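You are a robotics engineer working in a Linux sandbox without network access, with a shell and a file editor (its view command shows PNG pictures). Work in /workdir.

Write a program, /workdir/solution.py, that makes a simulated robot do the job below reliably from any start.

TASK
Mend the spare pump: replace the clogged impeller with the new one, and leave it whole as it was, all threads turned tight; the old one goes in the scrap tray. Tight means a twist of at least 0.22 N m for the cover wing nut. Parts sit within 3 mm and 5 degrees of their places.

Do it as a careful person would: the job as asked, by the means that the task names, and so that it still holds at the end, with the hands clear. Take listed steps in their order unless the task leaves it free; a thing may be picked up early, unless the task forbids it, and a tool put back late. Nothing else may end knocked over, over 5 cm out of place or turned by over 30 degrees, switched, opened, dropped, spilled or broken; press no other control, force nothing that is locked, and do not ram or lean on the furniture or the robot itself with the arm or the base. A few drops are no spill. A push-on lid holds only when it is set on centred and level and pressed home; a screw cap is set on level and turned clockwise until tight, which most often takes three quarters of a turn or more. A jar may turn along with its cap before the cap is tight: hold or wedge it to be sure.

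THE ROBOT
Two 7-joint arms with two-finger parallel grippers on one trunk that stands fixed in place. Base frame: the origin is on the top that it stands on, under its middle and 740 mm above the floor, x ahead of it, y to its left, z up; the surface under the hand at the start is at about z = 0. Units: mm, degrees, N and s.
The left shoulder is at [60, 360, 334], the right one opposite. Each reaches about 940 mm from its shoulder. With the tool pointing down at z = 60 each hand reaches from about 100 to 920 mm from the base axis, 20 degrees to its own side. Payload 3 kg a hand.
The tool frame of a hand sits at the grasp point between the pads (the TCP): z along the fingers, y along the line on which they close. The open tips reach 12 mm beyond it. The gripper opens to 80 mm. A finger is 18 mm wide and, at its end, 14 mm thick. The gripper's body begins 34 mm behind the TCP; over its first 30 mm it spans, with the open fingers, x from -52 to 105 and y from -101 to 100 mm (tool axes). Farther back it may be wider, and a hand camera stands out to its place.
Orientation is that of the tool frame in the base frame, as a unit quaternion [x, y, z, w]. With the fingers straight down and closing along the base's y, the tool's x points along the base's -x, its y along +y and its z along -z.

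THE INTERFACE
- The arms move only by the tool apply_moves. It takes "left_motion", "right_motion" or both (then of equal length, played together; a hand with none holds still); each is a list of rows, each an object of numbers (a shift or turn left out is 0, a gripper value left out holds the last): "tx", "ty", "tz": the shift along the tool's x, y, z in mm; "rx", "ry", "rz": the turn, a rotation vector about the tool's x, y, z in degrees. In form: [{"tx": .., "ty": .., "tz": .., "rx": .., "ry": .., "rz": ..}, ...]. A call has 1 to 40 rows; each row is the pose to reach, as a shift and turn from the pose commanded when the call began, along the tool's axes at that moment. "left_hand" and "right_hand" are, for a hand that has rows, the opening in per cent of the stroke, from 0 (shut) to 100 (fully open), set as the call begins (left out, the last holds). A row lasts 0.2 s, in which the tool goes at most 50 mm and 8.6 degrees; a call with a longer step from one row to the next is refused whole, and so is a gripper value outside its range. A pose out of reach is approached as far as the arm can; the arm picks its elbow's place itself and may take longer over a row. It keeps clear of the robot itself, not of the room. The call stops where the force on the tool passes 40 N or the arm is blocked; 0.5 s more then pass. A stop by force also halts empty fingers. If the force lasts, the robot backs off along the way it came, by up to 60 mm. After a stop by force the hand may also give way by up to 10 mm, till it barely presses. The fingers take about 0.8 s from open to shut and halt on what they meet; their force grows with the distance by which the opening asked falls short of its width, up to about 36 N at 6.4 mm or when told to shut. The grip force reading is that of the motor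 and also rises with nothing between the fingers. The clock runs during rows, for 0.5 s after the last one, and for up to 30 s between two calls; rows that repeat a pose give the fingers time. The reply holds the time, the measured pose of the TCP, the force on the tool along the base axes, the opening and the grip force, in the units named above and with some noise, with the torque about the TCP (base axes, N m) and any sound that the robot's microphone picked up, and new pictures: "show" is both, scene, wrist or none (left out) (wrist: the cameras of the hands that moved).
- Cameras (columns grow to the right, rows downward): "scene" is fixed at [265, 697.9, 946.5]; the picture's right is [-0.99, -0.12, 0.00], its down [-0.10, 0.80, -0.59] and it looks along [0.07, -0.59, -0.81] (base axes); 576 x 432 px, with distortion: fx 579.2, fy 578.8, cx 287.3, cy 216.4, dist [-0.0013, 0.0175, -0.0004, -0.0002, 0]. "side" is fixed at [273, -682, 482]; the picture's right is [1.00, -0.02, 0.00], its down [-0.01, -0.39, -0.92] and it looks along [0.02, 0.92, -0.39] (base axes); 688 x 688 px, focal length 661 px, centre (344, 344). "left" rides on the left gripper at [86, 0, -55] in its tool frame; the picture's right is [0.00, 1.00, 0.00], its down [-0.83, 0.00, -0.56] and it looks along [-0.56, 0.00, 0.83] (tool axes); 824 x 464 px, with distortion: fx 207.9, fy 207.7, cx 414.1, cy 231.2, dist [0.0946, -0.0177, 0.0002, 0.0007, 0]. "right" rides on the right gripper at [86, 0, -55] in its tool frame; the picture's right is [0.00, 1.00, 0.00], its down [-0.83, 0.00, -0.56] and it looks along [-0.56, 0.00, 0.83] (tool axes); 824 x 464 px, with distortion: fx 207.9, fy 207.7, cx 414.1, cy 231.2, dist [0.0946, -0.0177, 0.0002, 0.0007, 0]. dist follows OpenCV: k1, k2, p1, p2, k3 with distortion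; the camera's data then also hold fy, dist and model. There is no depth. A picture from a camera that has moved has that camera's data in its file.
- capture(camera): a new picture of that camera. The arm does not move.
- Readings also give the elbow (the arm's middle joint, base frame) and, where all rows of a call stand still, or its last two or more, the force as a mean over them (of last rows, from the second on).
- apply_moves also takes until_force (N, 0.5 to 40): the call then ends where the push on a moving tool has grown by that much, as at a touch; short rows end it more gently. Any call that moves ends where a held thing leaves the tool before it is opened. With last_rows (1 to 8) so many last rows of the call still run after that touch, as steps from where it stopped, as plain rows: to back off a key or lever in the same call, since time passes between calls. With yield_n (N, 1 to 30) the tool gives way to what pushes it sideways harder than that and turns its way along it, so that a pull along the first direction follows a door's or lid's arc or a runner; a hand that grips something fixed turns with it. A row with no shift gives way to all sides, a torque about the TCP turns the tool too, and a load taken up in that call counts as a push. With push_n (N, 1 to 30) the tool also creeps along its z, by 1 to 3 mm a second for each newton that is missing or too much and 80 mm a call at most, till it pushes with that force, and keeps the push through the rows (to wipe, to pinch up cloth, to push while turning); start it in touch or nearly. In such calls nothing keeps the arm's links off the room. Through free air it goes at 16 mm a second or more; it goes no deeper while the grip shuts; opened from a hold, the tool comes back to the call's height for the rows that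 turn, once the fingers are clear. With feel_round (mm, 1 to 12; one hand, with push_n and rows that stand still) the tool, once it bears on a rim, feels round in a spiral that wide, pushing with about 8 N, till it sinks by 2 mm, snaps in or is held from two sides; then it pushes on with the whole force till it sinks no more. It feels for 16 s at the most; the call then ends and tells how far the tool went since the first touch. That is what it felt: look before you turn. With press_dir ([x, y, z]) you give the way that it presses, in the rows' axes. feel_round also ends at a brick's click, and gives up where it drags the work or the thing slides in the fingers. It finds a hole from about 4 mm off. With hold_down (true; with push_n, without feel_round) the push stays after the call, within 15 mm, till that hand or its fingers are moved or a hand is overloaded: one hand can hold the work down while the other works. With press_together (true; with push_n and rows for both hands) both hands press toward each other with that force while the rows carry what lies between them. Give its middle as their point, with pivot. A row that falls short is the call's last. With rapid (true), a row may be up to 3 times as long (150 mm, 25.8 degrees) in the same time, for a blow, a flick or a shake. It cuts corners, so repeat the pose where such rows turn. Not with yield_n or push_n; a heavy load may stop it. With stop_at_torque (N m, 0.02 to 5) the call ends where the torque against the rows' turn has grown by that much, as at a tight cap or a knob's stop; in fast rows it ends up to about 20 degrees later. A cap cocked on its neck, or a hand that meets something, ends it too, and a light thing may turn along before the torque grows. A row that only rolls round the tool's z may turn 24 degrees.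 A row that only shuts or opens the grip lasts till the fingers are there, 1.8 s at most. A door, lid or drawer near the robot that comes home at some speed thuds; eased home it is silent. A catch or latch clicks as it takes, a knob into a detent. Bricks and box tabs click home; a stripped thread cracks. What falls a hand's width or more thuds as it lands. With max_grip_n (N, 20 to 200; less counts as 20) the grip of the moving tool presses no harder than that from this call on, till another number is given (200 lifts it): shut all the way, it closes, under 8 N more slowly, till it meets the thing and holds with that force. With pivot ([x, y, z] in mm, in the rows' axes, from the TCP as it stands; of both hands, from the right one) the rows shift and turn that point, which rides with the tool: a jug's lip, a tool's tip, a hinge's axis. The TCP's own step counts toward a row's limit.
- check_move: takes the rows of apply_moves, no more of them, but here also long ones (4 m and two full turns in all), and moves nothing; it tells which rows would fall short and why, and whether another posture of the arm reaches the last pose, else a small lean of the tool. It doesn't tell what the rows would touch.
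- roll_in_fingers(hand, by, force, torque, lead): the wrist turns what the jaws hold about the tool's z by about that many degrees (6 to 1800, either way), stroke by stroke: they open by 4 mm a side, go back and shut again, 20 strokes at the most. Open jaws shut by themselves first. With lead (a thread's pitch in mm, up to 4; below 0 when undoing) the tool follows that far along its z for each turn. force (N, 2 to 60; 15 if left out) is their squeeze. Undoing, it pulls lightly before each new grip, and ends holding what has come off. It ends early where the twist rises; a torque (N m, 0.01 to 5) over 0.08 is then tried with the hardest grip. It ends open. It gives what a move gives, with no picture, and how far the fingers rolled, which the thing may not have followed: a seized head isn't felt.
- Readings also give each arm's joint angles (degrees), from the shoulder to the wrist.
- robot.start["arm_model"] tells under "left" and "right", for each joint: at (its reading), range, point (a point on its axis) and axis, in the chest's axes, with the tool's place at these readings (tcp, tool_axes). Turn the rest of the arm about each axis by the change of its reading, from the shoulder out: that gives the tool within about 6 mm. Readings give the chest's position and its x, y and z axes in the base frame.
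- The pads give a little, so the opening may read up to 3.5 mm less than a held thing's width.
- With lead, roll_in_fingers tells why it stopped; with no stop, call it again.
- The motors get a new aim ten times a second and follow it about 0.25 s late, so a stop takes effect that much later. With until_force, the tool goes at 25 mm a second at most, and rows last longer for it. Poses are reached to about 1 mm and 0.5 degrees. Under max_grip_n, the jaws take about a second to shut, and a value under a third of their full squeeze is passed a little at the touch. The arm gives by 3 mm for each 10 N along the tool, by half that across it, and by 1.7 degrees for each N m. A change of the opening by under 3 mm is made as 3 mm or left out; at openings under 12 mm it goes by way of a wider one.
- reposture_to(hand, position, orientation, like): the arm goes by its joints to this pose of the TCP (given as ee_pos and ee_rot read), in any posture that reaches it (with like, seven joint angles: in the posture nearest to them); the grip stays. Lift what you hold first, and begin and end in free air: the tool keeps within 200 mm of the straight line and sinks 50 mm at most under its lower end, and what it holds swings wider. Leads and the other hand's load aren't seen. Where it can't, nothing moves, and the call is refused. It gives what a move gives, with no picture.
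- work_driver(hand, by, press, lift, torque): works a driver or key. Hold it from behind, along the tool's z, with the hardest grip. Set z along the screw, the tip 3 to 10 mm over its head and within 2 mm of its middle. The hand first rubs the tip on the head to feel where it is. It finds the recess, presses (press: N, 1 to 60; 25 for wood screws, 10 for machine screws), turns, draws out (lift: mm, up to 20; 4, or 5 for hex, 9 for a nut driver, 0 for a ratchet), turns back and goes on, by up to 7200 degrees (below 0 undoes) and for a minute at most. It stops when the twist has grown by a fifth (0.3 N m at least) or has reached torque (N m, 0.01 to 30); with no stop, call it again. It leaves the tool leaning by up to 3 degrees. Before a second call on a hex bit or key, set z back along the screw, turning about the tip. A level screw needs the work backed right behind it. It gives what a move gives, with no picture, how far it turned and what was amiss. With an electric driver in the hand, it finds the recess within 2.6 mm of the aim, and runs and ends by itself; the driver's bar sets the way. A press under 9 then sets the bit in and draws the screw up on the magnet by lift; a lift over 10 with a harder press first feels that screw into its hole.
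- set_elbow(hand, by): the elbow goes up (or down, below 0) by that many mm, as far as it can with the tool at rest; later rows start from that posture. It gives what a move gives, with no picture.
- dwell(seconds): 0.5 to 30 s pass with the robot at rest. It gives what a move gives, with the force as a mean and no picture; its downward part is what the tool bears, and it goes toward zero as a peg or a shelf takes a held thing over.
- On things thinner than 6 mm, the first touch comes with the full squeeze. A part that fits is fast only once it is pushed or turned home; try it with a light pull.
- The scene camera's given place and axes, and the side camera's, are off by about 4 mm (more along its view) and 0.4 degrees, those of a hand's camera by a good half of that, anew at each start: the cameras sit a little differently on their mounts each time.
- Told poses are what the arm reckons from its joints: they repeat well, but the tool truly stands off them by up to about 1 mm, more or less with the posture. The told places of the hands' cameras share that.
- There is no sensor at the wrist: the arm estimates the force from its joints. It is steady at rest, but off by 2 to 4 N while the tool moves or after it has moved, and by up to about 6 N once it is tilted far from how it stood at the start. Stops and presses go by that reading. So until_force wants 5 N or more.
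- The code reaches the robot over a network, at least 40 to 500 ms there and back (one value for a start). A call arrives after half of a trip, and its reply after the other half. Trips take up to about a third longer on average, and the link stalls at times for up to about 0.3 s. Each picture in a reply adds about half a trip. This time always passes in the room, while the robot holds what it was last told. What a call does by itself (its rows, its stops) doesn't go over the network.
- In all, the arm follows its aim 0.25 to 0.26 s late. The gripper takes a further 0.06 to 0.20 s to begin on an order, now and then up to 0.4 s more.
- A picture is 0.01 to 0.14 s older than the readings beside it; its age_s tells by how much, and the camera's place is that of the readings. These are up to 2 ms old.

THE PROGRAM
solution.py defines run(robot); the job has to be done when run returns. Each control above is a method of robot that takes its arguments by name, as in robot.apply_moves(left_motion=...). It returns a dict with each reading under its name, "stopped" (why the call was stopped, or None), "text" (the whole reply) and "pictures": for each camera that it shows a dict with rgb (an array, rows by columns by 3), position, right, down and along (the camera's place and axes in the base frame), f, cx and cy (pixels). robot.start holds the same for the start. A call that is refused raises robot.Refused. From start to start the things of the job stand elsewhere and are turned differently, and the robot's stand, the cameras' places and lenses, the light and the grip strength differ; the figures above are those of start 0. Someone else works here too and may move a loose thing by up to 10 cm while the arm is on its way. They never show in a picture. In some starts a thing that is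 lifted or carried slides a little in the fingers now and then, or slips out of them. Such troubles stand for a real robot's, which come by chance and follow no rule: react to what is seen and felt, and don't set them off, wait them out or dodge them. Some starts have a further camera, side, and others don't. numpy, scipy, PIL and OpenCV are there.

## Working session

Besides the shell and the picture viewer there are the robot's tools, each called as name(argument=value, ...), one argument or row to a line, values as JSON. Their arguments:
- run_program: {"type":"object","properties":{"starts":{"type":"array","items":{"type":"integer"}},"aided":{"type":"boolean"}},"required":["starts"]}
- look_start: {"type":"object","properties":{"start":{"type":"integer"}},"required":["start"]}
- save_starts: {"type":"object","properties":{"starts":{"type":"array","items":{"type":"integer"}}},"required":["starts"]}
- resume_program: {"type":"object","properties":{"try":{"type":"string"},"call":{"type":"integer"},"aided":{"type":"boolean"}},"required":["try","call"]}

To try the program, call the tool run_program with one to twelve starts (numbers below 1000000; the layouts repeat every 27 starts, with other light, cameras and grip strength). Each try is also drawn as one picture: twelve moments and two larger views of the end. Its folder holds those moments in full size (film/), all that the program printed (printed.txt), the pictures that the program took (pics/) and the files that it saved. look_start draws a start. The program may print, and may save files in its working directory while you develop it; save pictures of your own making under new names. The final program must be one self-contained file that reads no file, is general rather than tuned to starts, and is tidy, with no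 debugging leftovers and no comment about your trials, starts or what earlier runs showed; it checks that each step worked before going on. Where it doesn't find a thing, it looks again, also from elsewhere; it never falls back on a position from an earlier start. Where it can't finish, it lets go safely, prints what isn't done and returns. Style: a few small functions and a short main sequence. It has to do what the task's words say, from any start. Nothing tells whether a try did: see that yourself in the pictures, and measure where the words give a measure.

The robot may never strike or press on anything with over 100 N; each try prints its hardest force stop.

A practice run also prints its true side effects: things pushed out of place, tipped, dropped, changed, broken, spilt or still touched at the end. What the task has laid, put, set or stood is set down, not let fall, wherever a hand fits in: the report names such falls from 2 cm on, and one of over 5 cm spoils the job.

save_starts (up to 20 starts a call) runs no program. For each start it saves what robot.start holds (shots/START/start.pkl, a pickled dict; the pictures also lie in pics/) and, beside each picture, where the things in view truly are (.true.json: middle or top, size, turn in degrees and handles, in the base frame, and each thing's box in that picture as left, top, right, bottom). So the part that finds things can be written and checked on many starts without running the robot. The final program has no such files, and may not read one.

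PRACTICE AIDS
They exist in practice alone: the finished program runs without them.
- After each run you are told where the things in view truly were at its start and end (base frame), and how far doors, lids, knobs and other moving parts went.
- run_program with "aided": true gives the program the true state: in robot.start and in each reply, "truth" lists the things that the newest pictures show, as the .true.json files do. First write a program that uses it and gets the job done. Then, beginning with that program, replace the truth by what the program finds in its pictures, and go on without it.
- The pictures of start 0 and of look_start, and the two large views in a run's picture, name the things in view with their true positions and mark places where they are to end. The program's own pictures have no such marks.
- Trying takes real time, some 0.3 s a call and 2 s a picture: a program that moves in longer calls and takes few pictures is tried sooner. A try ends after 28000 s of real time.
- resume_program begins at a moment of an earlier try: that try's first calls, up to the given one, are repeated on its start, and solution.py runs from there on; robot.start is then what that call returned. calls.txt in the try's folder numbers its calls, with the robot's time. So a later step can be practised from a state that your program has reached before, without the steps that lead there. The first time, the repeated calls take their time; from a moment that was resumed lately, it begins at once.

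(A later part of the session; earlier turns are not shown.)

View /workdir/v/a.png

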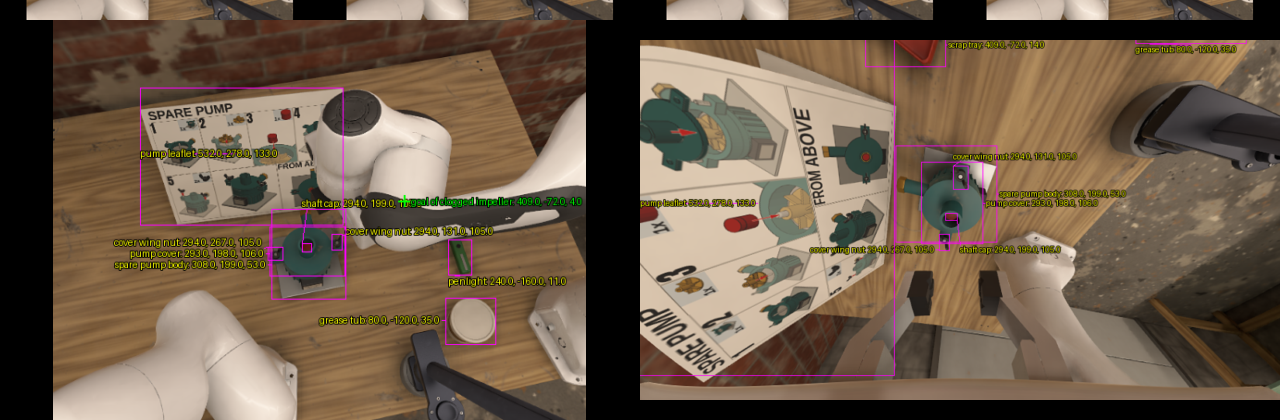

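```bash
cd /workdir && cat build.sh && ./build.sh && wc -l solution.py src/*.py && awk 'length>120' src/*.py && cat src/d_job.py
```

```text
#!/bin/bash
cd /workdir; cat src/a_vision.py src/b_parts.py src/c_arm.py src/d_job.py > solution.py
[ "$1" = final ] || cat dev/hook.py "$@" >> solution.py
python3 -c "import ast;ast.parse(open('solution.py').read())" && wc -l solution.py
1337 solution.py
  1337 solution.py
   373 src/a_vision.py
    56 src/b_parts.py
   151 src/c_arm.py
   668 src/d_job.py
  2585 total


# ---------------------------------------------------------------- finding parts

GOOD = 0.6  # the share of a part's edges that a picture has to show
ON_A_TOP, ON_A_PIN = (20, 20, 0.1, 0, 0, 20), (0.3, 0.3, 3, 0, 0, 20)  # the slack that fits are given
IN_FINGERS, SLID = (5, 0.3, 0.1, 0, 0, 10), (5, 0.3, 5, 0.3, 10, 10)
LOOKOUTS = [(300, -150, 1), (420, 0, 0), (300, 200, 1), (350, 300, 0), (350, -250, 0), (300, 100, 2)]


class Bench:
    """The working arm, and what it knows of the things before it."""

    def __init__(self, robot):
        self.arms = [Arm(robot, side) for side in ('left', 'right')]
        self.arm, self.room, self.overviews = self.arms[1], Room(), []
        self.pump = Part('pump', CLOSED_PUMP, 'teal', 56, 90, 180)
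        self.tray = Part('scrap tray', TRAY, 'red', 70, 12, 180)
        self.cover = Part('cover', cover_shape(0), 'teal', 56, 14, 180, 42.5, 38, 64, (0, 0, 80))
        self.cap = Part('shaft cap', [Tube(10.4, 0, 15.6)], 'red', 11, 10, 0, 13.2, 20.5, 40, (0, 0, 96.5))
        self.old, self.new = (Part(name, IMPELLER, colour, 36, 6, 60, 29.5, 21, 38, (0, 0, 66))
                              for name, colour in (('clogged impeller', 'mud'), ('new impeller', 'brass')))
        self.nuts = [Part('wing nut', NUT, 'black', 12, 10, 180, 13.5, 16, 28, (0, y, 94)) for y in (68, -68)]
        self.parts = [self.pump, self.tray, self.cover, self.cap, self.old, self.new, *self.nuts]
        self.held, self.grasp, self.phase, self.snags = None, None, 0, []

    def others(self, part):
        """The things that may hide a part or stand in its way."""
        twins = {self.pump, self.cover} if self.cover.host is self.pump else set()
        return [p for p in self.parts if p.host and p is not part and {p, part} != twins]

    def room_for(self, part):
        return self.room.distances(self.others(part), part)

    def settle(self, part, host):
        """Notes what a part now rests on."""
        part.host = host
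        self.pump.shape = CLOSED_PUMP if self.cover.host is self.pump else OPEN_PUMP

    def shift(self, host, pos, axes):
        """Notes a new pose of a part, and of all that rides on it."""
        for part in self.parts:
            if part.host is host:
                part.pos, part.axes = pos + axes @ host.local(part.pos), axes @ host.axes.T @ part.axes
        host.pos, host.axes = pos, axes

    def snagged(self, pos, axes):
        """How often the hand has run into trouble at much the same pose before."""
        return sum(np.linalg.norm((hand.pos - pos)[:2]) < 20 and np.trace(hand.axes.T @ axes) > 2.6
                   for hand in self.snags)

    @property
    def high(self):
        """The height at which the hand and what hangs from it clear everything."""
        return HIGH + (self.held.grip if self.held else 0)

    def safe_height(self, start, end):
        return LOW if self.room.is_low(start, end) else self.high

    def travel(self, pos, axes, gap=None):
        """Takes the hand to a pose by way of a height that clears all between."""
        arm, here = self.arm, self.arm.hand
        if np.linalg.norm((pos - here.pos)[:2]) > 25 or np.linalg.norm(arm.angles(axes) - arm.angles(here.axes)) > 20:
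            height = self.safe_height(here.pos, pos)
            if here.pos[2] < height - 10:
                arm.go(arm.over(here.pos, height))
            if pos[2] < height - 10:
                arm.go(arm.over(pos, height), axes, gap=gap)
        arm.go(pos, axes, gap=gap)

    def look(self):
        """Takes a picture, and brings the held part's pose or the map of the room up to date."""
        view = self.arm.look()
        if self.held:
            self.shift(self.held, view.hand.world(self.grasp.pos), view.hand.axes @ self.grasp.axes)
        elif view.hand.pos[2] > LOW - 10:
            self.room.carve(view)
        return view

    def look_from(self, pos, axes, gap=None):
        """Takes a picture from a pose of the hand, with the arm in its plain posture."""
        self.travel(pos, axes, gap)
        if self.arm.wound:
            self.arm.unwind()
            self.travel(pos, axes, gap)
        return self.look()

    def refit(self, part, view, slack=ON_A_TOP, trials=(), least=GOOD):
        """Fits a part where it is thought to be, or from the best of some trial poses; the score, or 0 if poor."""
        setting = [view], slack, self.others(part), view.hand.axes if part is self.held else np.eye(3)
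        best = max(trials, key=lambda trial: fit(trial, *setting, (4, 2, 1.2)), default=part)
        best = Thing(part.shape, best.pos, best.axes)
        score = fit(best, *setting)
        if score < least:
            return 0
        if part is self.cap and slack is ON_A_TOP:
            best = by_its_hole(best, view, part)
        turned = best.yaw - part.yaw
        self.shift(part, best.pos, best.axes @ turn(fold(turned, 0, part.period or 360) - turned))
        return score

    def turned(self, part, places):
        """Trial poses of an upright part at these places."""
        yaws = np.arange(0, part.period or 1, 9)
        return [Thing(part.shape, place, turn(part.yaw + yaw)) for place in places for yaw in yaws]

    def toppled(self, part, places):
        """Trial poses of the cap on its side, or of a nut in any way that it can lie, at these places."""
        rests = [(90, 0)] if part is self.cap else [(90, -19), (90, 19), (119, 0), (180, 0)]
        lying = [Thing(part.shape, axes=spin([tilt, 0, 0]) @ turn(roll)) for tilt, roll in rests]
        feet = [np.r_[thing.world(up(part.level))[:2], thing.outline()[:, 2].min()] for thing in lying]
        return [Thing(part.shape, place - turn(yaw) @ foot, turn(yaw) @ thing.axes)
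                for place in places for thing, foot in zip(lying, feet) for yaw in range(0, 360, 15)]

    def search(self, part, view, trials, least=GOOD):
        """Fits a part on the bench from rough trial poses, and from where it was; the score, or 0 if poor."""
        for trial in trials:
            slide(trial, view, self.others(part), 6 + part.radius / 4)
        trials = trials + [Thing(part.shape, part.pos, part.axes)] * bool(part.host)
        return self.refit(part, view, ON_A_TOP, trials, least) if trials else 0

    def guesses(self, part, views):
        """Places where the views suggest the part, leaving out those of its like and those behind the pump."""
        like = [p for p in self.others(part) if p.colour == part.colour and p.host is not part]
        places = [place for place in blobs(views, part)
                  if all(np.linalg.norm((place - p.pos)[:2]) > p.radius for p in like)]
        return [place for place in places if self.pump not in self.others(part) or not all(
            self.pump.holds(np.linspace(place + up(15), view.eye, 100)).any() for view in views)]

    def in_tray(self, place):
        return bool(self.tray.host) & (np.abs(self.tray.local(place)[..., :2]) < [70, 55]).all(-1)

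    def recognise(self, part, view, places):
        """Tells whether the view shows the part on the bench at one of these places, and notes its pose."""
        if part is self.tray:
            for pos, yaw, sides in (footprint(view, 'red', place, 26) for place in places):
                if np.abs(sides - [150, 120]).max() < 14:
                    part.pos, part.axes = pos, turn(yaw)
                    return True
            return False
        if part.host and self.refit(part, view, least=0.75):
            return True
        places = [place + up(4 * self.in_tray(place)) for place in places]
        score = self.search(part, view, self.turned(part, places))
        if score < 0.85 and part in (self.cap, *self.nuts):
            score += self.search(part, view, self.toppled(part, places), max(score + 0.08, 0.72))
        return score > 0

    def inspect(self, part, place):
        """Looks for the part from above a place; tells whether it is found."""
        place = np.r_[place[:2], 0]
        spots = place - np.outer((0, 80, -80, 160, -160), self.arm.outward(place))
        spots[:, 0] = np.clip(spots[:, 0], 200, 590)
        poses = [(spot + up(z), turn(self.arm.inward)) for spot in spots for z in (LOW + part.level, self.high)
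                 if z >= HIGH or not self.held and self.room.is_low(spot, spot)]
        pose = next(filter(self.arm.reaches, poses), None)
        if pose:
            view = self.look_from(*pose)
            if self.recognise(part, view, [p for p in self.guesses(part, [view]) if np.linalg.norm(p - place) < 170]):
                part.host = 'bench'
                return True
        return False

    def locate(self, part, views=()):
        """Finds a part that stands on the bench: where it was last seen, or else by looking round."""
        found, views, tried = part.host and self.inspect(part, part.pos), list(views), []
        lookouts = [(np.array([x, y * self.arm.inward / 90, 400]), turn(k * self.arm.inward)) for x, y, k in LOOKOUTS]
        while not found:
            fresh = [p for p in (self.guesses(part, views) if views else [])
                     if all(np.linalg.norm(p - t) > 60 for t in tried)][:1]
            if fresh and len(tried) < len(views):
                tried += fresh
                found = self.inspect(part, fresh[0])
            elif not lookouts:
                part.host = None
                raise Trouble(f'the {part.name} is nowhere to be seen')
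            elif self.arm.reaches(lookout := lookouts.pop(0)):
                self.travel(*lookout)
                views.append(self.look())

    def watch_pump(self, place, axes, gap=None):
        """Brings the hand to a place in the pump's frame, and makes sure of the pump from there."""
        view = self.look_from(self.pump.world(place), axes, gap)
        before = self.pump.pos
        if not self.recognise(self.pump, view, [before]):
            self.locate(self.pump)
            raise Trouble("the pump can't be made out from here")
        if np.linalg.norm(self.pump.pos - before) > 10:
            raise Trouble('the pump is not where it was')
        return view

    def on_pin(self, part, view):
        """Tells whether the view shows the part on its pin, and notes its pose."""
        trials = self.turned(part, [self.pump.world(part.seat + up(z)) for z in (1, 6)])
        self.settle(part, self.pump if self.refit(part, view, ON_A_PIN, trials) else None)
        return part.host is self.pump

    def height_on_pump(self, part, axes=None):
        """Looks at a part on its pin, and tells how high it sits over its seat."""
        axes = turn(self.arm.inward) if axes is None else axes
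        if not self.on_pin(part, self.watch_pump(part.seat + up(part.grip + 42), axes, part.snug)):
            raise Trouble(f'the {part.name} is not to be seen on the pump')
        return part.pos[2] - part.seat[2]

    def seek(self, part):
        """Finds a part that has got lost: near where it was last, back on its pin, or else by looking round."""
        if not self.inspect(part, part.pos):
            view = self.look_from(self.pump.world(part.seat + up(part.grip + 50)), turn(self.arm.inward), part.snug)
            if not self.on_pin(part, view):
                self.locate(part)


def choose_arm(bench):
    """Looks over the bench with both hands, keeps the arm that faces the pump and swings the other away."""
    for arm in bench.arms:
        arm.go(np.r_[arm.hand.pos[:2], 400])
    for arm in sorted(bench.arms, key=lambda a: a.hand.pos[1] * a.inward, reverse=True):
        arm.go(np.array([300, -230 * np.sign(arm.inward), 400]), turn(arm.inward))
    bench.overviews = [arm.look() for arm in bench.arms]
    for view in bench.overviews:
        bench.room.carve(view)
    places = bench.guesses(bench.pump, bench.overviews)
    bench.arm, idle = bench.arms if places and places[0][1] < 0 else bench.arms[::-1]
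    idle.stow()
    bench.arm.unwind()


def measure_pump(bench):
    """Finds the pump, and learns from views of it from several sides how the camera sits on the hand."""
    arm, pump, views = bench.arm, bench.pump, []
    arm.camera.mount = np.zeros(6)
    bench.locate(pump, bench.overviews)
    for part in (bench.cover, bench.cap, bench.old, *bench.nuts):
        part.host, part.pos, part.axes = pump, pump.world(part.seat), pump.axes @ turn(90 * (part in bench.nuts))
    for height, yaw in ((HIGH, 0), (LOW, -80), (LOW, 0), (LOW, 80)):
        if arm.reaches(pose := (pump.pos + up(height), turn(arm.inward + yaw))):
            arm.go(*pose)
            views.append(bench.look())
    seen = Thing(pump.shape, pump.pos, pump.axes)
    if len(views) < 3 or fit(seen, views, ON_A_TOP, bench.nuts, reaches=(5, 3, 2, 1.2, 1), calibrate=True) < 0.75:
        raise Trouble("the pump can't be measured")
    bench.shift(pump, seen.pos, seen.axes)
    bench.room.survey(pump)


def find(bench, part):
    bench.locate(part, bench.overviews)


# ---------------------------------------------------------------- handling parts

ATTITUDES = grid(range(0, 360, 15), (0, 12, -12, 22, -22, 32, 42)).reshape(-1, 2)


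def first_reached(bench, plans):
    """The first plan (place, axes, sweeps) whose pose the hand can go down to, and turn at by each sweep."""
    arm = bench.arm
    for pos, axes, *sweeps in plans:
        above = arm.over(pos, bench.safe_height(arm.hand.pos, pos))
        if arm.reaches((above, axes), (pos, axes), *[(pos, turn(sweep) @ axes) for sweep in sweeps]):
            return pos, axes, *sweeps
    raise Trouble(f"the {arm.side} arm can't get at the place")


def clearances(bench, part, poses):
    """How far the hand, open round the part, keeps from other things and from the bench at each pose."""
    room = bench.room_for(part)
    points = grid(range(-108, 55, 8), range(-102, 103, 8), (-12, 0, 12, 24, 34, 40, 56, 80, 110)).reshape(-1, 3)
    points = points[Thing(fingers(part.opening) + PALM + BRACKETS).holds(points, 2)]
    if part is bench.held:
        points = np.vstack([points, Thing(part.shape, bench.grasp.pos, bench.grasp.axes).outline()[::3]])
    hands = (points @ axes.T + pos for pos, axes in poses)
    return np.array([min(room(hand).min(), hand[points[:, 2] > 30, 2].min()) for hand in hands])


def best_pose(bench, part, choices, sweeps=()):
    """Of choices (place, axes, cost) for the hand round a part, the one in reach with most room for least cost."""
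    arm, poses = bench.arm, [choice[:2] for choice in choices]
    clear = clearances(bench, part, poses)
    costs = [cost + 0.03 * abs(arm.angles(axes)[2] - arm.inward) + 30 * bench.snagged(pos, axes)
             for pos, axes, cost in choices]
< truncated lines 294-341 >
...rm.hand
    part.pos, part.axes = hand.world(bench.grasp.pos), turn(Thing([], axes=hand.axes @ bench.grasp.axes).yaw)
    bench.settle(part, host)
    bench.held = None
    bench.arm.grip(part.opening)
    bench.arm.go(bench.arm.hand.pos + up(35))


def righting_lean(held):
    """The lean of the hand that brings a part, held with these axes, nearest to upright on the bench."""
    return np.clip(np.degrees(np.arctan2(-held[0, 2], held[2, 2])), -22, 42)


def pick_up(bench, part):
    """Takes a part from the bench, with the hand turned as it will need to be on the pump.

    A fallen part is taken with the hand leaning so that leaning the other way will stand it up.
    """
    bench.locate(part)
    nut, choices = part in bench.nuts, []
    for yaw, lean in ATTITUDES:
        axes = attitude(part.yaw + yaw + (0 if nut else bench.arm.inward - bench.pump.yaw), lean)
        skew = abs(fold(yaw, 0, 360 if part in (bench.cover, bench.cap) else part.period))
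        held = axes.T @ part.axes
        tilt = Thing([], axes=attitude(0, righting_lean(held)) @ held).tilt
        cost = 0.2 * skew + abs(lean) + 25 * (nut and skew > 16) + 3 * tilt + 90 * abs(held[1, 2])
        if abs(held[1, 2]) < 0.4:
            choices.append((part.hold(axes), axes, cost))
    close_on(bench, part, best_pose(bench, part, choices)[1])
    part.host = 'hand'


def set_down(bench, pos, axes):
    """Stands the held part on the top below a pose of the hand."""
    part, arm = bench.held, bench.arm
    bench.travel(pos + up(45), axes)
    seen = check_grasp(bench, bench.look())
    floor = 4 * bench.in_tray(part.pos)
    touch = arm.hand.pos[2] - part.outline()[:, 2].min() + floor + 6 * (part is bench.cover)
    arm.go(np.r_[pos[:2], touch + (8 if seen else 25)], axes)
    for _ in range(4):
        height = arm.hand.pos[2]
        if arm.push(14) and (arm.hand.pos[2] < touch + 1.5 or arm.hand.pos[2] > height - 1):
            break
    if seen and arm.hand.pos[2] > touch + 6:
        raise Trouble(f'something lies where the {part.name} is to be set down')
    let_go(bench, 'bench')
    part.pos[2] = floor
    if not bench.refit(part, bench.look()):
        bench.locate(part)


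def lay_aside(bench):
    """Sets the held part upright on a free spot near the pump, with elbow room round it."""
    part, arm, grasp, room = bench.held, bench.arm, bench.grasp, bench.room_for(bench.held)
    spots = grid(range(200, 600, 20), range(-500, 501, 20), [0]).reshape(-1, 3)
    reach = np.abs(np.linalg.norm(spots - arm.shoulder, axis=1) - 530)
    free = (room(spots) > part.radius + 25) & (reach < 190) & ~bench.in_tray(spots)
    free &= np.linalg.norm(spots - arm.shoulder * [1, -1, 1], axis=1) > 270
    cost = 0.03 * np.linalg.norm(spots - bench.pump.pos, axis=1) - 0.25 * np.minimum(room(spots + up(135)), 130)
    cost += 0.2 * np.maximum(reach - 140, 0) + 8 * ~bench.room.is_low(bench.pump.pos + 0 * spots, spots)
    cost += 10 * (np.linalg.norm((spots - part.pos)[:, :2], axis=1) < 60)
    turns = [attitude(arm.inward + yaw, righting_lean(grasp.axes)) for yaw in (0, -30, 30, -60, 60)]
    spots[:, 2] = -min(Thing(part.shape, axes=turns[0] @ grasp.axes).outline()[:, 2].min(), 0)
    choices = [(spot - axes @ grasp.pos, axes, price) for spot, price in zip(spots[free], cost[free]) for axes in turns]
    set_down(bench, *best_pose(bench, part, choices, (-20, 20)))


def take_off(bench, part):
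    """Grips a part on the pump and draws it straight off its pin."""
    arm = bench.arm
    bench.height_on_pump(part)
    if part is bench.old:
        bench.phase = part.yaw - bench.pump.yaw
    close_on(bench, part, turn(arm.inward), ON_A_PIN)
    clear = arm.hand.pos[2] + 108 - part.pos[2]
    for _ in range(3):
        if not arm.push(arm.hand.pos[2] - clear, 40 if part is bench.cap else 20, 3):
            return bench.settle(part, 'hand')
    raise Trouble(f"the {part.name} doesn't come off")


def fetch(bench, part):
    """Gets a part into the hand from wherever it is."""
    if part.host is None:
        bench.seek(part)
    if part.host is bench.pump:
        (unscrew if part in bench.nuts else take_off)(bench, part)
    elif part is not bench.held:
        pick_up(bench, part)


def put_on(bench, part, yaw, depth):
    """Lowers the part over its pin, turned by a yaw on the pump, till its foot is at the depth."""
    arm, pump = bench.arm, bench.pump
    place = np.r_[part.seat[:2], 101 if part is bench.cover else 105]
    view = bench.watch_pump(place + up(26 - bench.grasp.pos[2]), turn(pump.yaw + yaw - bench.grasp.yaw))
    if not (check_grasp(bench, view) and held_straight(bench)):
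        lay_aside(bench)
        raise Trouble(f'the {part.name} has slid in the fingers')
    axes = turn(pump.yaw + yaw) @ bench.grasp.axes.T
    arm.go(pump.world(place + up(3)) - axes @ bench.grasp.pos, axes, 0.5)
    arm.push(place[2] - depth + 7)
    if arm.hand.world(bench.grasp.pos)[2] > depth + 1.6:
        arm.play([np.zeros(6)] * 3, push_n=10, feel_round=4)
    if arm.hand.world(bench.grasp.pos)[2] > depth + 2.6:
        raise Trouble(f"the {part.name} doesn't go on")


def fetch_straight(bench, part):
    """Gets a part into the hand in line with the fingers, setting it down between if need be."""
    for _ in range(3):
        fetch(bench, part)
        if held_straight(bench):
            return
        lay_aside(bench)
    raise Trouble(f"the {part.name} can't be taken straight")


def regroup(bench):
    """Gets clear after a trouble, and takes note of a part that has left the fingers."""
    arm, part = bench.arm, bench.held
    arm.axes = arm.hand.axes
    bench.snags.append(arm.hand)
    if part:
        arm.grip(0)
    if part and part.host != 'hand':
        let_go(bench, part.host)
    elif part and arm.read('finger_gap') < 2:
        part.pos, bench.held = bench.snags.pop().pos * [1, 1, 0], None
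        bench.settle(part, None)
    elif part and arm.hand.pos[2] < LOW - 30 and arm.push(-25, 15, 3):
        let_go(bench, bench.pump)
    arm.go(np.r_[arm.hand.pos[:2], max(arm.hand.pos[2], LOW)], within=30)
    if arm.wound or not arm.reaches(arm.home):
        arm.unwind()


# ---------------------------------------------------------------- wing nuts

PITCH, THREAD = 1.25, 7.0  # a nut's rise in one turn, and in all till it comes free
TIGHT, SNUG = 0.7, 0.5  # N m: the twist aimed at and the least that will do, with a margin as it is only estimated


def view_nut(bench, nut):
    """Measures the height and the turn of a nut on its stud, with the hand turned so that it can circle it."""
    ring = [bench.pump.world(nut.seat + up(z)) + 34 * turn(a)[:, 0] for z in (58, 24) for a in range(0, 360, 45)]
    for axes in (turn(bench.arm.inward * k) for k in (1, 1.2, 1.5, 1.7, 0.8, 0.6)):
        if bench.arm.reaches(*[(place, axes) for place in ring]):
            return bench.height_on_pump(nut, axes)
    raise Trouble('the hand has no room to circle a wing nut')


def crank(bench, nut, angle):
    """Spins the nut by stirring its wings round with the shut fingers; tells whether it met resistance."""
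    arm, way = bench.arm, np.sign(angle)
    axes, centre = turn(arm.hand.yaw), bench.pump.world(nut.seat)

    def at(push):
        """The pose at which a corner of the fingers bears on the middle of a wing that is turned so far."""
        wing = nut.yaw + way * (push - 8)
        corner = np.sign(turn(wing - 50 * way)[:, 0] @ axes) * [9, 15, 0]
        rise = max(nut.pos[2] - centre[2] + way * push / 360 * PITCH, 0)
        return centre + 13.5 * turn(wing)[:, 0] + axes @ corner + up(rise + 24), axes

    arm.go(at(-28)[0] + up(28), axes, 0.9, gap=0)
    if arm.push(28, 8, 5) and arm.hand.pos[2] > at(-28)[0][2] + 3:
        raise Trouble("the fingers don't get in beside a wing nut")
    pushes = np.linspace(0, abs(angle), int(abs(angle) / 27) + 2)
    for lot in np.array_split(pushes, len(pushes) // 40 + 1):
        stopped = arm.play(arm.rows([at(push) for push in lot]), until_force=12)
        if stopped:
            break
    last = min(lot, key=lambda push: np.linalg.norm(at(push)[0] - arm.hand.pos))
    arm.go(np.r_[at(last - 28)[0][:2], arm.hand.pos[2]])
    arm.go(arm.hand.pos + up(28))
    return bool(stopped)


def grip_nut(bench, nut, sweep):
    """Shuts the hand on the nut's hub with room to turn past its wings by the sweep, or less; tells how far."""
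    near = bench.arm.inward - sweep / 2
    yaws = fold(nut.yaw, near, 180) + np.array([0, 180, -180])
    _, axes, sweep = first_reached(bench, [
        (nut.pos + up(nut.grip), turn(yaw + skew), share * sweep - skew) for share in (1, 0.88, 0.76, 0.64, 0.52, 0.4)
        for skew in (0, 8, -8, 16, -16, 24, -24) for yaw in yaws if abs(yaw + skew - near) < 130])
    close_on(bench, nut, axes, ON_A_PIN)
    return sweep


def unscrew(bench, nut):
    """Loosens a nut, spins it to the end of its thread and lifts it off."""
    arm, stuck = bench.arm, True
    for _ in range(8):
        height = view_nut(bench, nut)
        if stuck and height < 1.2:
            stuck = arm.roll(grip_nut(bench, nut, 75), 0.2)
            let_go(bench, bench.pump)
        elif stuck or height < THREAD - 0.6:
            angle = max((THREAD + 0.6 - height) / PITCH * 360, 180)
            stuck = crank(bench, nut, fold(arm.inward * 1.4 - nut.yaw, angle, 180))
        else:
            grip_nut(bench, nut, 0)
            stuck = arm.push(-8, 7)
            if not stuck:
                return bench.settle(nut, 'hand')
            let_go(bench, bench.pump)
    raise Trouble("a wing nut doesn't come off")


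def start_thread(bench, nut):
    """Sets a nut on its stud and turns it till a light pull shows that the thread has taken."""
    arm, place = bench.arm, bench.pump.world(nut.seat + up(20))
    fetch_straight(bench, nut)
    yaws = [arm.inward + 85 + k for k in (0, 15, -15, 30, -30, -45, -60, -90)]
    axes = first_reached(bench, [(place, turn(yaw), -85) for yaw in yaws])[1]
    put_on(bench, nut, Thing([], axes=axes @ bench.grasp.axes).yaw - bench.pump.yaw, nut.seat[2] + THREAD)
    arm.roll(0, -1)
    arm.roll(-85, -0.3, about=bench.grasp.pos)
    if not arm.push(-6, 6):
        raise Trouble("a wing nut doesn't take its thread")
    let_go(bench, bench.pump)


def screw_on(bench, nut):
    """Starts a nut on its stud and spins it down to the cover."""
    if nut.host is not bench.pump or view_nut(bench, nut) > THREAD + 2:
        start_thread(bench, nut)
    stopped = False
    for _ in range(5):
        height = view_nut(bench, nut)
        if stopped and height < 1.2:
            return
        stopped = crank(bench, nut, -(max(height, 0) / PITCH + 1.5) * 360)
    fetch(bench, nut)
    raise Trouble("a wing nut doesn't run down to the cover")


def tighten(bench, nut):
    """Grips a nut and turns it in small steps till the twist has risen well past that of a tight one."""
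    arm = bench.arm
    view_nut(bench, nut)
    steps = grip_nut(bench, nut, -85) / -5
    arm.roll(0, rest=3)
    aim, idle, twists = arm.hand.yaw, arm.read('moment')[2], [0.0]
    while len(twists) <= steps and np.mean(twists[-2:]) < TIGHT and not arm.roll(-5, rest=2):
        aim -= 5
        twists.append((fold(arm.hand.yaw - aim, 0, 360) / 1.7 + arm.read('moment')[2] - idle) / 2)
    arm.roll(4)
    let_go(bench, bench.pump)
    if np.mean(twists[-2:]) < SNUG:
        screw_on(bench, nut)
        raise Trouble("a wing nut isn't tight yet")


# ---------------------------------------------------------------- the job

def remove(bench, part):
    """Takes a part off the pump and stands it on the bench."""
    if part.host != 'bench':
        fetch(bench, part)
        lay_aside(bench)


def scrap(bench, old):
    """Stands the clogged impeller in the tray, and makes sure that it is there."""
    tray = bench.tray
    bench.locate(tray)
    if old.host != 'bench' or not bench.in_tray(old.pos):
        fetch(bench, old)
        near_end = -np.sign(bench.arm.outward(tray.pos) @ tray.axes) * [22, 10, 0]
        choices = [(tray.world(k * near_end + up(4)) - axes @ bench.grasp.pos, axes, abs(lean) + k)
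                   for k in (0, 1) for yaw, lean in ATTITUDES for axes in [attitude(yaw, lean)]]
        set_down(bench, *best_pose(bench, old, choices))
        bench.locate(tray)
    if not bench.in_tray(old.pos):
        raise Trouble('the clogged impeller is not in the tray')


def mount(bench, part):
    """Sets the new impeller or the cover on the pump, turned as it was, and looks whether it sits."""
    fetch_straight(bench, part)
    straight = bench.arm.inward + bench.grasp.yaw - bench.pump.yaw
    yaw = fold(bench.phase if part is bench.new else 0, straight, part.period)
    put_on(bench, part, yaw, part.seat[2])
    let_go(bench, bench.pump)
    if bench.height_on_pump(part) > 2 or abs(fold(part.yaw - bench.pump.yaw - yaw, 0, part.period)) > 4:
        raise Trouble(f"the {part.name} doesn't sit right")


def press_on(bench, cap):
    """Sets the cap on the shaft, and presses it with the shut fingers till it snaps in."""
    arm = bench.arm
    fetch_straight(bench, cap)
    straight, arm.heard = arm.inward + bench.grasp.yaw - bench.pump.yaw, ''
    put_on(bench, cap, straight - np.clip(fold(straight, 0, 360), -60, 60), cap.seat[2] + 1)
    let_go(bench, bench.pump)
    if bench.height_on_pump(cap) > 3.5:
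        raise Trouble("the shaft cap doesn't sit right")
    arm.go(bench.pump.world(cap.seat + up(34)), within=0.9, gap=0)
    for force, step in ((20, 1), (30, 1), (38, 1), (38, 3)):
        if not arm.snapped():
            arm.push(30, force, step)
    arm.go(arm.hand.pos + up(25))
    if bench.height_on_pump(cap) > 2 or not arm.snapped():
        raise Trouble("the shaft cap doesn't snap on")


def attempt(bench, step, *parts):
    """Tries a step till it works, each time from where things then stand; tells whether it did."""
    for count in range(8):
        try:
            if count:
                regroup(bench)
            step(bench, *parts)
            return True
        except (Trouble, bench.arm.robot.Refused) as trouble:
            print(f'Trouble: {trouble}')
    return False


def withdraw(bench):
    """Sets down what the hand still holds, and lifts it clear."""
    regroup(bench)
    if bench.held:
        lay_aside(bench)
    bench.arm.go(np.r_[bench.arm.hand.pos[:2], HIGH], within=100)


def run(robot):
    bench = Bench(robot)
    steps = [(choose_arm,), (measure_pump,), (find, bench.tray), (find, bench.new),
             *[(remove, part) for part in (*bench.nuts, bench.cover, bench.cap)],
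             (scrap, bench.old), (mount, bench.new), (press_on, bench.cap), (mount, bench.cover),
             *[(step, nut) for step in (screw_on, tighten) for nut in bench.nuts]]
    while steps and attempt(bench, *steps[0]):
        steps.pop(0)
    attempt(bench, withdraw)
    for step, *parts in steps:
        print('Not done:', step.__name__.replace('_', ' '), *[part.name for part in parts])
```

```bash
cd /workdir && cat src/c_arm.py
```

```text
# ---------------------------------------------------------------- moving

FLIP = np.diag([-1.0, 1.0, -1.0])  # between the hand's upright frame and the tool frame
LOW, HIGH = 180, 300  # heights at which the hand passes over the pump, and over tall things
PLAIN = [50, 6, 0, 102, 0, 72, -40]  # joint angles of the working arm at home, over the bench
STOWED = [-125, 30, 0, 85, 0, 65, 0]  # joint angles of the arm that isn't needed


class Trouble(Exception):
    """A step didn't work."""


class Arm:
    """Moves are reckoned from the measured pose, so that each one makes up for what the last fell short."""

    def __init__(self, robot, side):
        self.robot, self.side, self.state, self.camera = robot, side, robot.start, Camera()
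        self.inward = 90 if side == 'right' else -90  # the hand's yaw in the middle of the wrist's range
        self.axes, self.heard = self.hand.axes, ''
        self.shoulder = np.array([60, -360 * np.sign(self.inward), 0])
        self.home = np.array([440, 90 * np.sign(self.inward), 400]), turn(self.inward)

    def read(self, name):
        return np.array(self.state[f'{self.side}_{name}'], float)

    @property
    def hand(self):
        axes = Rotation.from_quat(self.read('ee_rot')).as_matrix() @ FLIP
        return Thing(fingers(self.read('finger_gap')) + PALM, self.read('ee_pos'), axes)

    @property
    def wound(self):
        """Whether the upper arm has swivelled far, which costs reach and shifts the hand off its told pose."""
        return abs(self.read('joint angles')[2]) > 35

    def outward(self, place):
        """The level direction from the shoulder to a place."""
        way = (place - self.shoulder) * [1, 1, 0]
        return way / np.linalg.norm(way)

    def over(self, place, height):
        """The point at a height over a place, drawn in toward the shoulder where it would be out of reach."""
        excess = np.linalg.norm((place - self.shoulder)[:2]) - np.interp(height, (LOW, HIGH + 60), (800, 740))
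        return np.r_[place[:2], height] - max(excess, 0) * self.outward(place)

    def angles(self, axes):
        """Lean and yaw of an orientation, with the yaw counted as the wrist can turn."""
        lean = np.cross(up(1), axes[:, 2])
        lean *= Thing([], axes=axes).tilt / max(np.linalg.norm(lean), 1e-9)
        return lean + up(fold(Thing([], axes=spin(-lean) @ axes).yaw, self.inward, 360))

    def rows(self, poses):
        """Shifts and turns in the tool's axes that lead through the poses; turns count on past a half circle."""
        hand, rows = self.hand, [np.zeros(6)]
        for pos, axes in poses:
            swing = Rotation.from_matrix(hand.axes.T @ axes).as_rotvec(degrees=True) @ FLIP
            if np.linalg.norm(swing - rows[-1][3:]) > 180:
                swing *= 1 - 360 / np.linalg.norm(swing)
            rows.append(np.r_[hand.local(pos) @ FLIP, swing])
        return rows[1:]

    def path(self, start, end, step=40):
        """Poses along the straight way between two, a row apart."""
        a, b = (np.r_[pos, self.angles(axes)] for pos, axes in (start, end))
        count = int(max(np.linalg.norm((b - a)[:3]) / step, np.linalg.norm((b - a)[3:]) / 8)) + 1
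        return [(p[:3], spin([p[3], p[4], 0]) @ turn(p[5])) for p in np.linspace(a, b, count + 1)[1:]]

    def motion(self, rows):
        return {f'{self.side}_motion': [dict(zip(('tx', 'ty', 'tz', 'rx', 'ry', 'rz'), map(float, r))) for r in rows]}

    def reaches(self, *poses):
        """Whether the arm can go through these poses, one after the other."""
        here = (self.hand.pos, self.hand.axes)
        way = [p for a, b in zip((here, *poses), poses) for p in self.path(a, b, 100)[::-6][::-1]]
        return 'every row' in self.robot.check_move(**self.motion(self.rows(way)))['text']

    def play(self, rows, gap=None, **options):
        """Runs rows in the tool's axes; tells why they were stopped, if they were."""
        if gap is not None:
            options[f'{self.side}_hand'] = float(gap / 0.8)
        self.state = self.robot.apply_moves(**self.motion(rows), **options)
        self.heard += self.state['text'].partition('heard:')[2].partition('\n')[0]
        if 'left the tool' in (self.state['stopped'] or ''):
            raise Trouble('a part slipped out of the fingers')
        return self.state['stopped']

    def go(self, pos, axes=None, within=4.0, gap=None):
        """Goes straight to a pose through free air; down among the things it feels its way."""
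        axes = self.axes = self.axes if axes is None else axes
        start, idle = self.hand, self.read('force')
        guard = {'until_force': 12} if pos[2] < min(start.pos[2], LOW) - 10 else {}
        for step in (40, 40, 10, 40, 10):
            way = self.path((self.hand.pos, self.hand.axes), (pos, axes), step)
            gain = 0.5 if len(way) == 1 and np.linalg.norm(self.hand.pos - pos) < 2 else 1
            if self.play([gain * row for row in self.rows(way[:20] + way[:20][-1:] * (within < 1))], gap, **guard):
                raise Trouble(self.state['stopped'])
            force = self.read('force')
            if min(max(np.linalg.norm(push[:2]), push[2]) for push in (force, force - idle)) > 11:
                self.play(self.rows(self.path((self.hand.pos, self.hand.axes), (start.pos, start.axes))[:2]))
                raise Trouble('the hand has met something on its way')
            if len(way) <= 20 and np.linalg.norm(self.hand.pos - pos) < within:
                return
        if np.linalg.norm(self.hand.pos - pos) > within + 1:
            raise Trouble(f"the {self.side} arm can't reach {np.round(pos)}")

    def push(self, depth, force=6, step=2):
        """Goes down (or up, below 0) till the force has grown by so much; tells whether it did."""
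        count = int(min(abs(depth) / step, 39)) + 1
        way = np.r_[up(-depth) @ self.hand.axes @ FLIP, 0, 0, 0]
        return bool(self.play([way * k / count for k in range(1, count + 1)], until_force=force))

    def roll(self, yaw, rise=0.0, rest=0, about=np.zeros(3)):
        """Turns the hand round its own axis, or round one through a point in its frame."""
        count, self.axes = int(abs(yaw) / 15) + 1, self.axes @ turn(yaw)
        shares = np.minimum(np.arange(1, count + rest + 1) / count, 1)
        return self.play([np.r_[(about - turn(k * yaw) @ about + up(k * rise)) @ FLIP, 0, 0, -k * yaw] for k in shares])

    def snapped(self):
        """Whether the last that was heard of a push fit is that it went home."""
        return self.heard.rfind('snap') > self.heard.rfind('pop')

    def grip(self, gap):
        self.play([np.zeros(6)], gap)

    def look(self):
        self.play([np.zeros(6)], show='wrist')
        return View(self.state['pictures'][self.side], self.camera, self.hand)

    def reposture(self, pos, axes, joints):
        """Goes to a pose by the joints, in the posture nearest to these angles."""
        self.state = self.robot.reposture_to(hand=self.side, position=pos.tolist(), like=list(joints),
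                                             orientation=Rotation.from_matrix(axes @ FLIP).as_quat().tolist())
        self.axes = axes

    def unwind(self):
        """Rises to its home, and takes up its plain posture there."""
        self.go(self.over(self.hand.pos, 400), within=300)
        if self.reaches(self.home):
            self.go(*self.home)
        self.reposture(*self.home, PLAIN)

    def stow(self):
        """Swings the arm out to its own side, away from the work."""
        model = self.robot.start['arm_model'][self.side]
        pos, axes = np.array(model['tcp'], float), np.array(model['tool_axes']).T
        for angle, at, axis, point in list(zip(STOWED, model['at'], model['axis'], model['point']))[::-1]:
            swing = spin(np.array(axis) * (angle - at))
            pos, axes = swing @ (pos - point) + point, swing @ axes
        self.reposture(pos + self.robot.start['chest position'], axes @ FLIP, STOWED)
```

run_program(
  starts=[7,34,223,61,221,88],
  aided=true,
)

```text
start 7: the program ran to its end; ended at 900 s after 1018 calls; force stops 0; side effects: none; picture: runs/044_start7/film.png
truly, at the start (base frame, mm): new impeller middle [119.0, -11.0, 15.0], turned -34.0 degrees; pump cover middle [195.0, 200.0, 106.0], turned -90.0 degrees; cover wing nut middle [195.0, 268.0, 105.0], turned -90.0 degrees; cover wing nut middle [195.0, 132.0, 105.0], turned -90.0 degrees; scrap top [272.0, 9.0, 4.0], turned -96.0 degrees; pump leaflet middle [557.0, 267.0, 133.0], turned -79.0 degrees
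truly, at the end (base frame, mm): new impeller middle [195.0, 200.0, 81.0], turned -151.0 degrees; pump cover middle [195.0, 199.0, 106.0], turned -90.0 degrees; shaft cap middle [195.0, 200.0, 105.0], turned -73.0 degrees; cover wing nut middle [195.0, 268.0, 105.0], turned 150.0 degrees; cover wing nut middle [195.0, 132.0, 105.0], turned -52.0 degrees; clogged impeller middle [272.0, 10.0, 19.0], turned -90.0 degrees; scrap top [272.0, 10.0, 4.0], turned -96.0 degrees; spare pump body middle [208.0, 199.0, 53.0], turned -90.0 degrees; scrap tray middle [272.0, 10.0, 14.0], turned -96.0 degrees; penlight middle [140.0, -160.0, 11.0], turned 1.0 degrees; grease tub middle [-20.0, -120.0, 35.0], turned -86.0 degrees; pump leaflet middle [557.0, 267.0, 133.0], turned -79.0 degrees

start 34: the program ran to its end; ended at 1043 s after 1068 calls; force stops 0; side effects: none; picture: runs/044_start34/film.png
truly, at the start (base frame, mm): new impeller middle [119.0, -11.0, 15.0], turned -34.0 degrees; pump cover middle [195.0, 200.0, 106.0], turned -90.0 degrees; shaft cap middle [195.0, 200.0, 105.0], turned -90.0 degrees; cover wing nut middle [195.0, 268.0, 105.0], turned -90.0 degrees; cover wing nut middle [195.0, 132.0, 105.0], turned -90.0 degrees; scrap top [272.0, 10.0, 4.0], turned -96.0 degrees; pump leaflet middle [557.0, 267.0, 133.0], turned -79.0 degrees
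truly, at the end (base frame, mm): new impeller middle [195.0, 201.0, 81.0], turned -90.0 degrees; pump cover middle [194.0, 200.0, 106.0], turned -90.0 degrees; shaft cap middle [195.0, 200.0, 105.0], turned -109.0 degrees; cover wing nut middle [195.0, 268.0, 105.0], turned -30.0 degrees; cover wing nut middle [195.0, 132.0, 105.0], turned -45.0 degrees; clogged impeller middle [272.0, 11.0, 19.0], turned -90.0 degrees; scrap top [272.0, 10.0, 4.0], turned -96.0 degrees; spare pump body middle [208.0, 200.0, 53.0], turned -90.0 degrees; scrap tray middle [272.0, 10.0, 14.0], turned -96.0 degrees; penlight middle [140.0, -160.0, 11.0], turned 1.0 degrees; grease tub middle [-20.0, -120.0, 35.0], turned -86.0 degrees; pump leaflet middle [557.0, 267.0, 133.0], turned -79.0 degrees

start 223: the program ran to its end; ended at 937 s after 972 calls; force stops 0; side effects: none; picture: runs/044_start223/film.png
truly, at the start (base frame, mm): new impeller middle [119.0, -11.0, 15.0], turned -34.0 degrees; pump cover middle [195.0, 200.0, 106.0], turned -90.0 degrees; shaft cap middle [195.0, 200.0, 105.0], turned -90.0 degrees; cover wing nut middle [195.0, 268.0, 105.0], turned -90.0 degrees; cover wing nut middle [195.0, 132.0, 105.0], turned -90.0 degrees; clogged impeller middle [195.0, 200.0, 81.0], turned -90.0 degrees; scrap top [272.0, 9.0, 4.0], turned -96.0 degrees; pump leaflet middle [557.0, 267.0, 133.0], turned -79.0 degrees
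truly, at the end (base frame, mm): new impeller middle [196.0, 200.0, 81.0], turned -150.0 degrees; pump cover middle [195.0, 200.0, 106.0], turned -90.0 degrees; shaft cap middle [195.0, 200.0, 105.0], turned -57.0 degrees; cover wing nut middle [195.0, 268.0, 105.0], turned 143.0 degrees; cover wing nut middle [195.0, 132.0, 105.0], turned -52.0 degrees; clogged impeller middle [273.0, 12.0, 19.0], turned -90.0 degrees; scrap top [272.0, 10.0, 4.0], turned -96.0 degrees; spare pump body middle [208.0, 200.0, 53.0], turned -90.0 degrees; scrap tray middle [272.0, 10.0, 14.0], turned -96.0 degrees; penlight middle [140.0, -160.0, 11.0], turned 1.0 degrees; grease tub middle [-20.0, -120.0, 35.0], turned -86.0 degrees; pump leaflet middle [557.0, 267.0, 133.0], turned -79.0 degrees
Trouble: the shaft cap is not where it was

start 61: the program ran to its end; ended at 1200 s after 1068 calls; force stops 0; side effects: none; picture: runs/044_start61/film.png
truly, at the start (base frame, mm): new impeller middle [119.0, -11.0, 15.0], turned -34.0 degrees; pump cover middle [195.0, 200.0, 106.0], turned -90.0 degrees; shaft cap middle [195.0, 200.0, 105.0], turned -90.0 degrees; cover wing nut middle [195.0, 268.0, 105.0], turned -90.0 degrees; cover wing nut middle [195.0, 132.0, 105.0], turned -90.0 degrees; clogged impeller middle [195.0, 200.0, 81.0], turned -90.0 degrees; scrap top [272.0, 9.0, 4.0], turned -96.0 degrees; pump leaflet middle [557.0, 267.0, 133.0], turned -79.0 degrees
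truly, at the end (base frame, mm): new impeller middle [195.0, 201.0, 81.0], turned -150.0 degrees; pump cover middle [195.0, 201.0, 106.0], turned -90.0 degrees; shaft cap middle [195.0, 200.0, 105.0], turned -92.0 degrees; cover wing nut middle [195.0, 268.0, 105.0], turned -29.0 degrees; cover wing nut middle [195.0, 132.0, 105.0], turned -49.0 degrees; clogged impeller middle [273.0, 10.0, 19.0], turned -90.0 degrees; scrap top [272.0, 10.0, 4.0], turned -96.0 degrees; pump leaflet middle [557.0, 267.0, 133.0], turned -79.0 degrees; scrap tray middle [272.0, 10.0, 14.0], turned -96.0 degrees; spare pump body middle [208.0, 200.0, 53.0], turned -90.0 degrees
Trouble: a part slipped out of the fingers

start 221: the program ran to its end; ended at 1023 s after 1005 calls; force stops 0; side effects: none; picture: runs/044_start221/film.png
truly, at the start (base frame, mm): new impeller middle [239.0, 53.0, 15.0], turned 13.0 degrees; pump cover middle [295.0, 200.0, 106.0], turned -90.0 degrees; shaft cap middle [295.0, 200.0, 105.0], turned -90.0 degrees; cover wing nut middle [295.0, 268.0, 105.0], turned -90.0 degrees; cover wing nut middle [295.0, 132.0, 105.0], turned -90.0 degrees; scrap top [409.0, -72.0, 4.0], turned -106.0 degrees; pump leaflet middle [532.0, 278.0, 133.0], turned -94.0 degrees; scrap tray middle [409.0, -72.0, 14.0], turned -106.0 degrees
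truly, at the end (base frame, mm): new impeller middle [295.0, 200.0, 81.0], turned 30.0 degrees; pump cover middle [295.0, 200.0, 106.0], turned -90.0 degrees; shaft cap middle [295.0, 200.0, 105.0], turned -58.0 degrees; cover wing nut middle [295.0, 268.0, 105.0], turned 138.0 degrees; cover wing nut middle [295.0, 132.0, 105.0], turned -37.0 degrees; scrap top [409.0, -72.0, 4.0], turned -106.0 degrees; spare pump body middle [308.0, 200.0, 53.0], turned -90.0 degrees; pump leaflet middle [532.0, 278.0, 133.0], turned -94.0 degrees; scrap tray middle [409.0, -72.0, 14.0], turned -106.0 degrees; penlight middle [240.0, -160.0, 11.0], turned 1.0 degrees; grease tub middle [80.0, -120.0, 35.0], turned -86.0 degrees
Trouble: a part slipped out of the fingers
Trouble: the wing nut is not where it was

start 88: the program ran to its end; ended at 763 s after 798 calls; force stops 0; side effects: none; picture: runs/044_start88/film.png
truly, at the start (base frame, mm): new impeller middle [119.0, -11.0, 15.0], turned -34.0 degrees; pump cover middle [195.0, 200.0, 106.0], turned -90.0 degrees; shaft cap middle [195.0, 200.0, 105.0], turned -90.0 degrees; cover wing nut middle [195.0, 268.0, 105.0], turned -90.0 degrees; cover wing nut middle [195.0, 132.0, 105.0], turned -90.0 degrees; scrap top [272.0, 10.0, 4.0], turned -96.0 degrees; pump leaflet middle [557.0, 267.0, 133.0], turned -79.0 degrees
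truly, at the end (base frame, mm): new impeller middle [195.0, 200.0, 81.0], turned -151.0 degrees; pump cover middle [195.0, 201.0, 106.0], turned -90.0 degrees; shaft cap middle [195.0, 200.0, 105.0], turned -76.0 degrees; cover wing nut middle [462.0, -140.0, 11.0], turned -90.0 degrees; cover wing nut middle [381.0, -139.0, 11.0], turned -90.0 degrees; clogged impeller middle [273.0, 10.0, 19.0], turned -90.0 degrees; scrap top [272.0, 10.0, 4.0], turned -96.0 degrees; scrap tray middle [272.0, 10.0, 14.0], turned -96.0 degrees; penlight middle [140.0, -160.0, 11.0], turned 1.0 degrees
Trouble: the right arm can't get at the place
Trouble: the right arm can't get at the place
Trouble: the right arm can't get at the place
Trouble: the right arm can't get at the place
Trouble: the right arm can't get at the place
Trouble: the right arm can't get at the place
Trouble: the right arm can't get at the place
Trouble: the right arm can't get at the place
Not done: screw on wing nut
Not done: screw on wing nut
Not done: tighten wing nut
Not done: tighten wing nut
```

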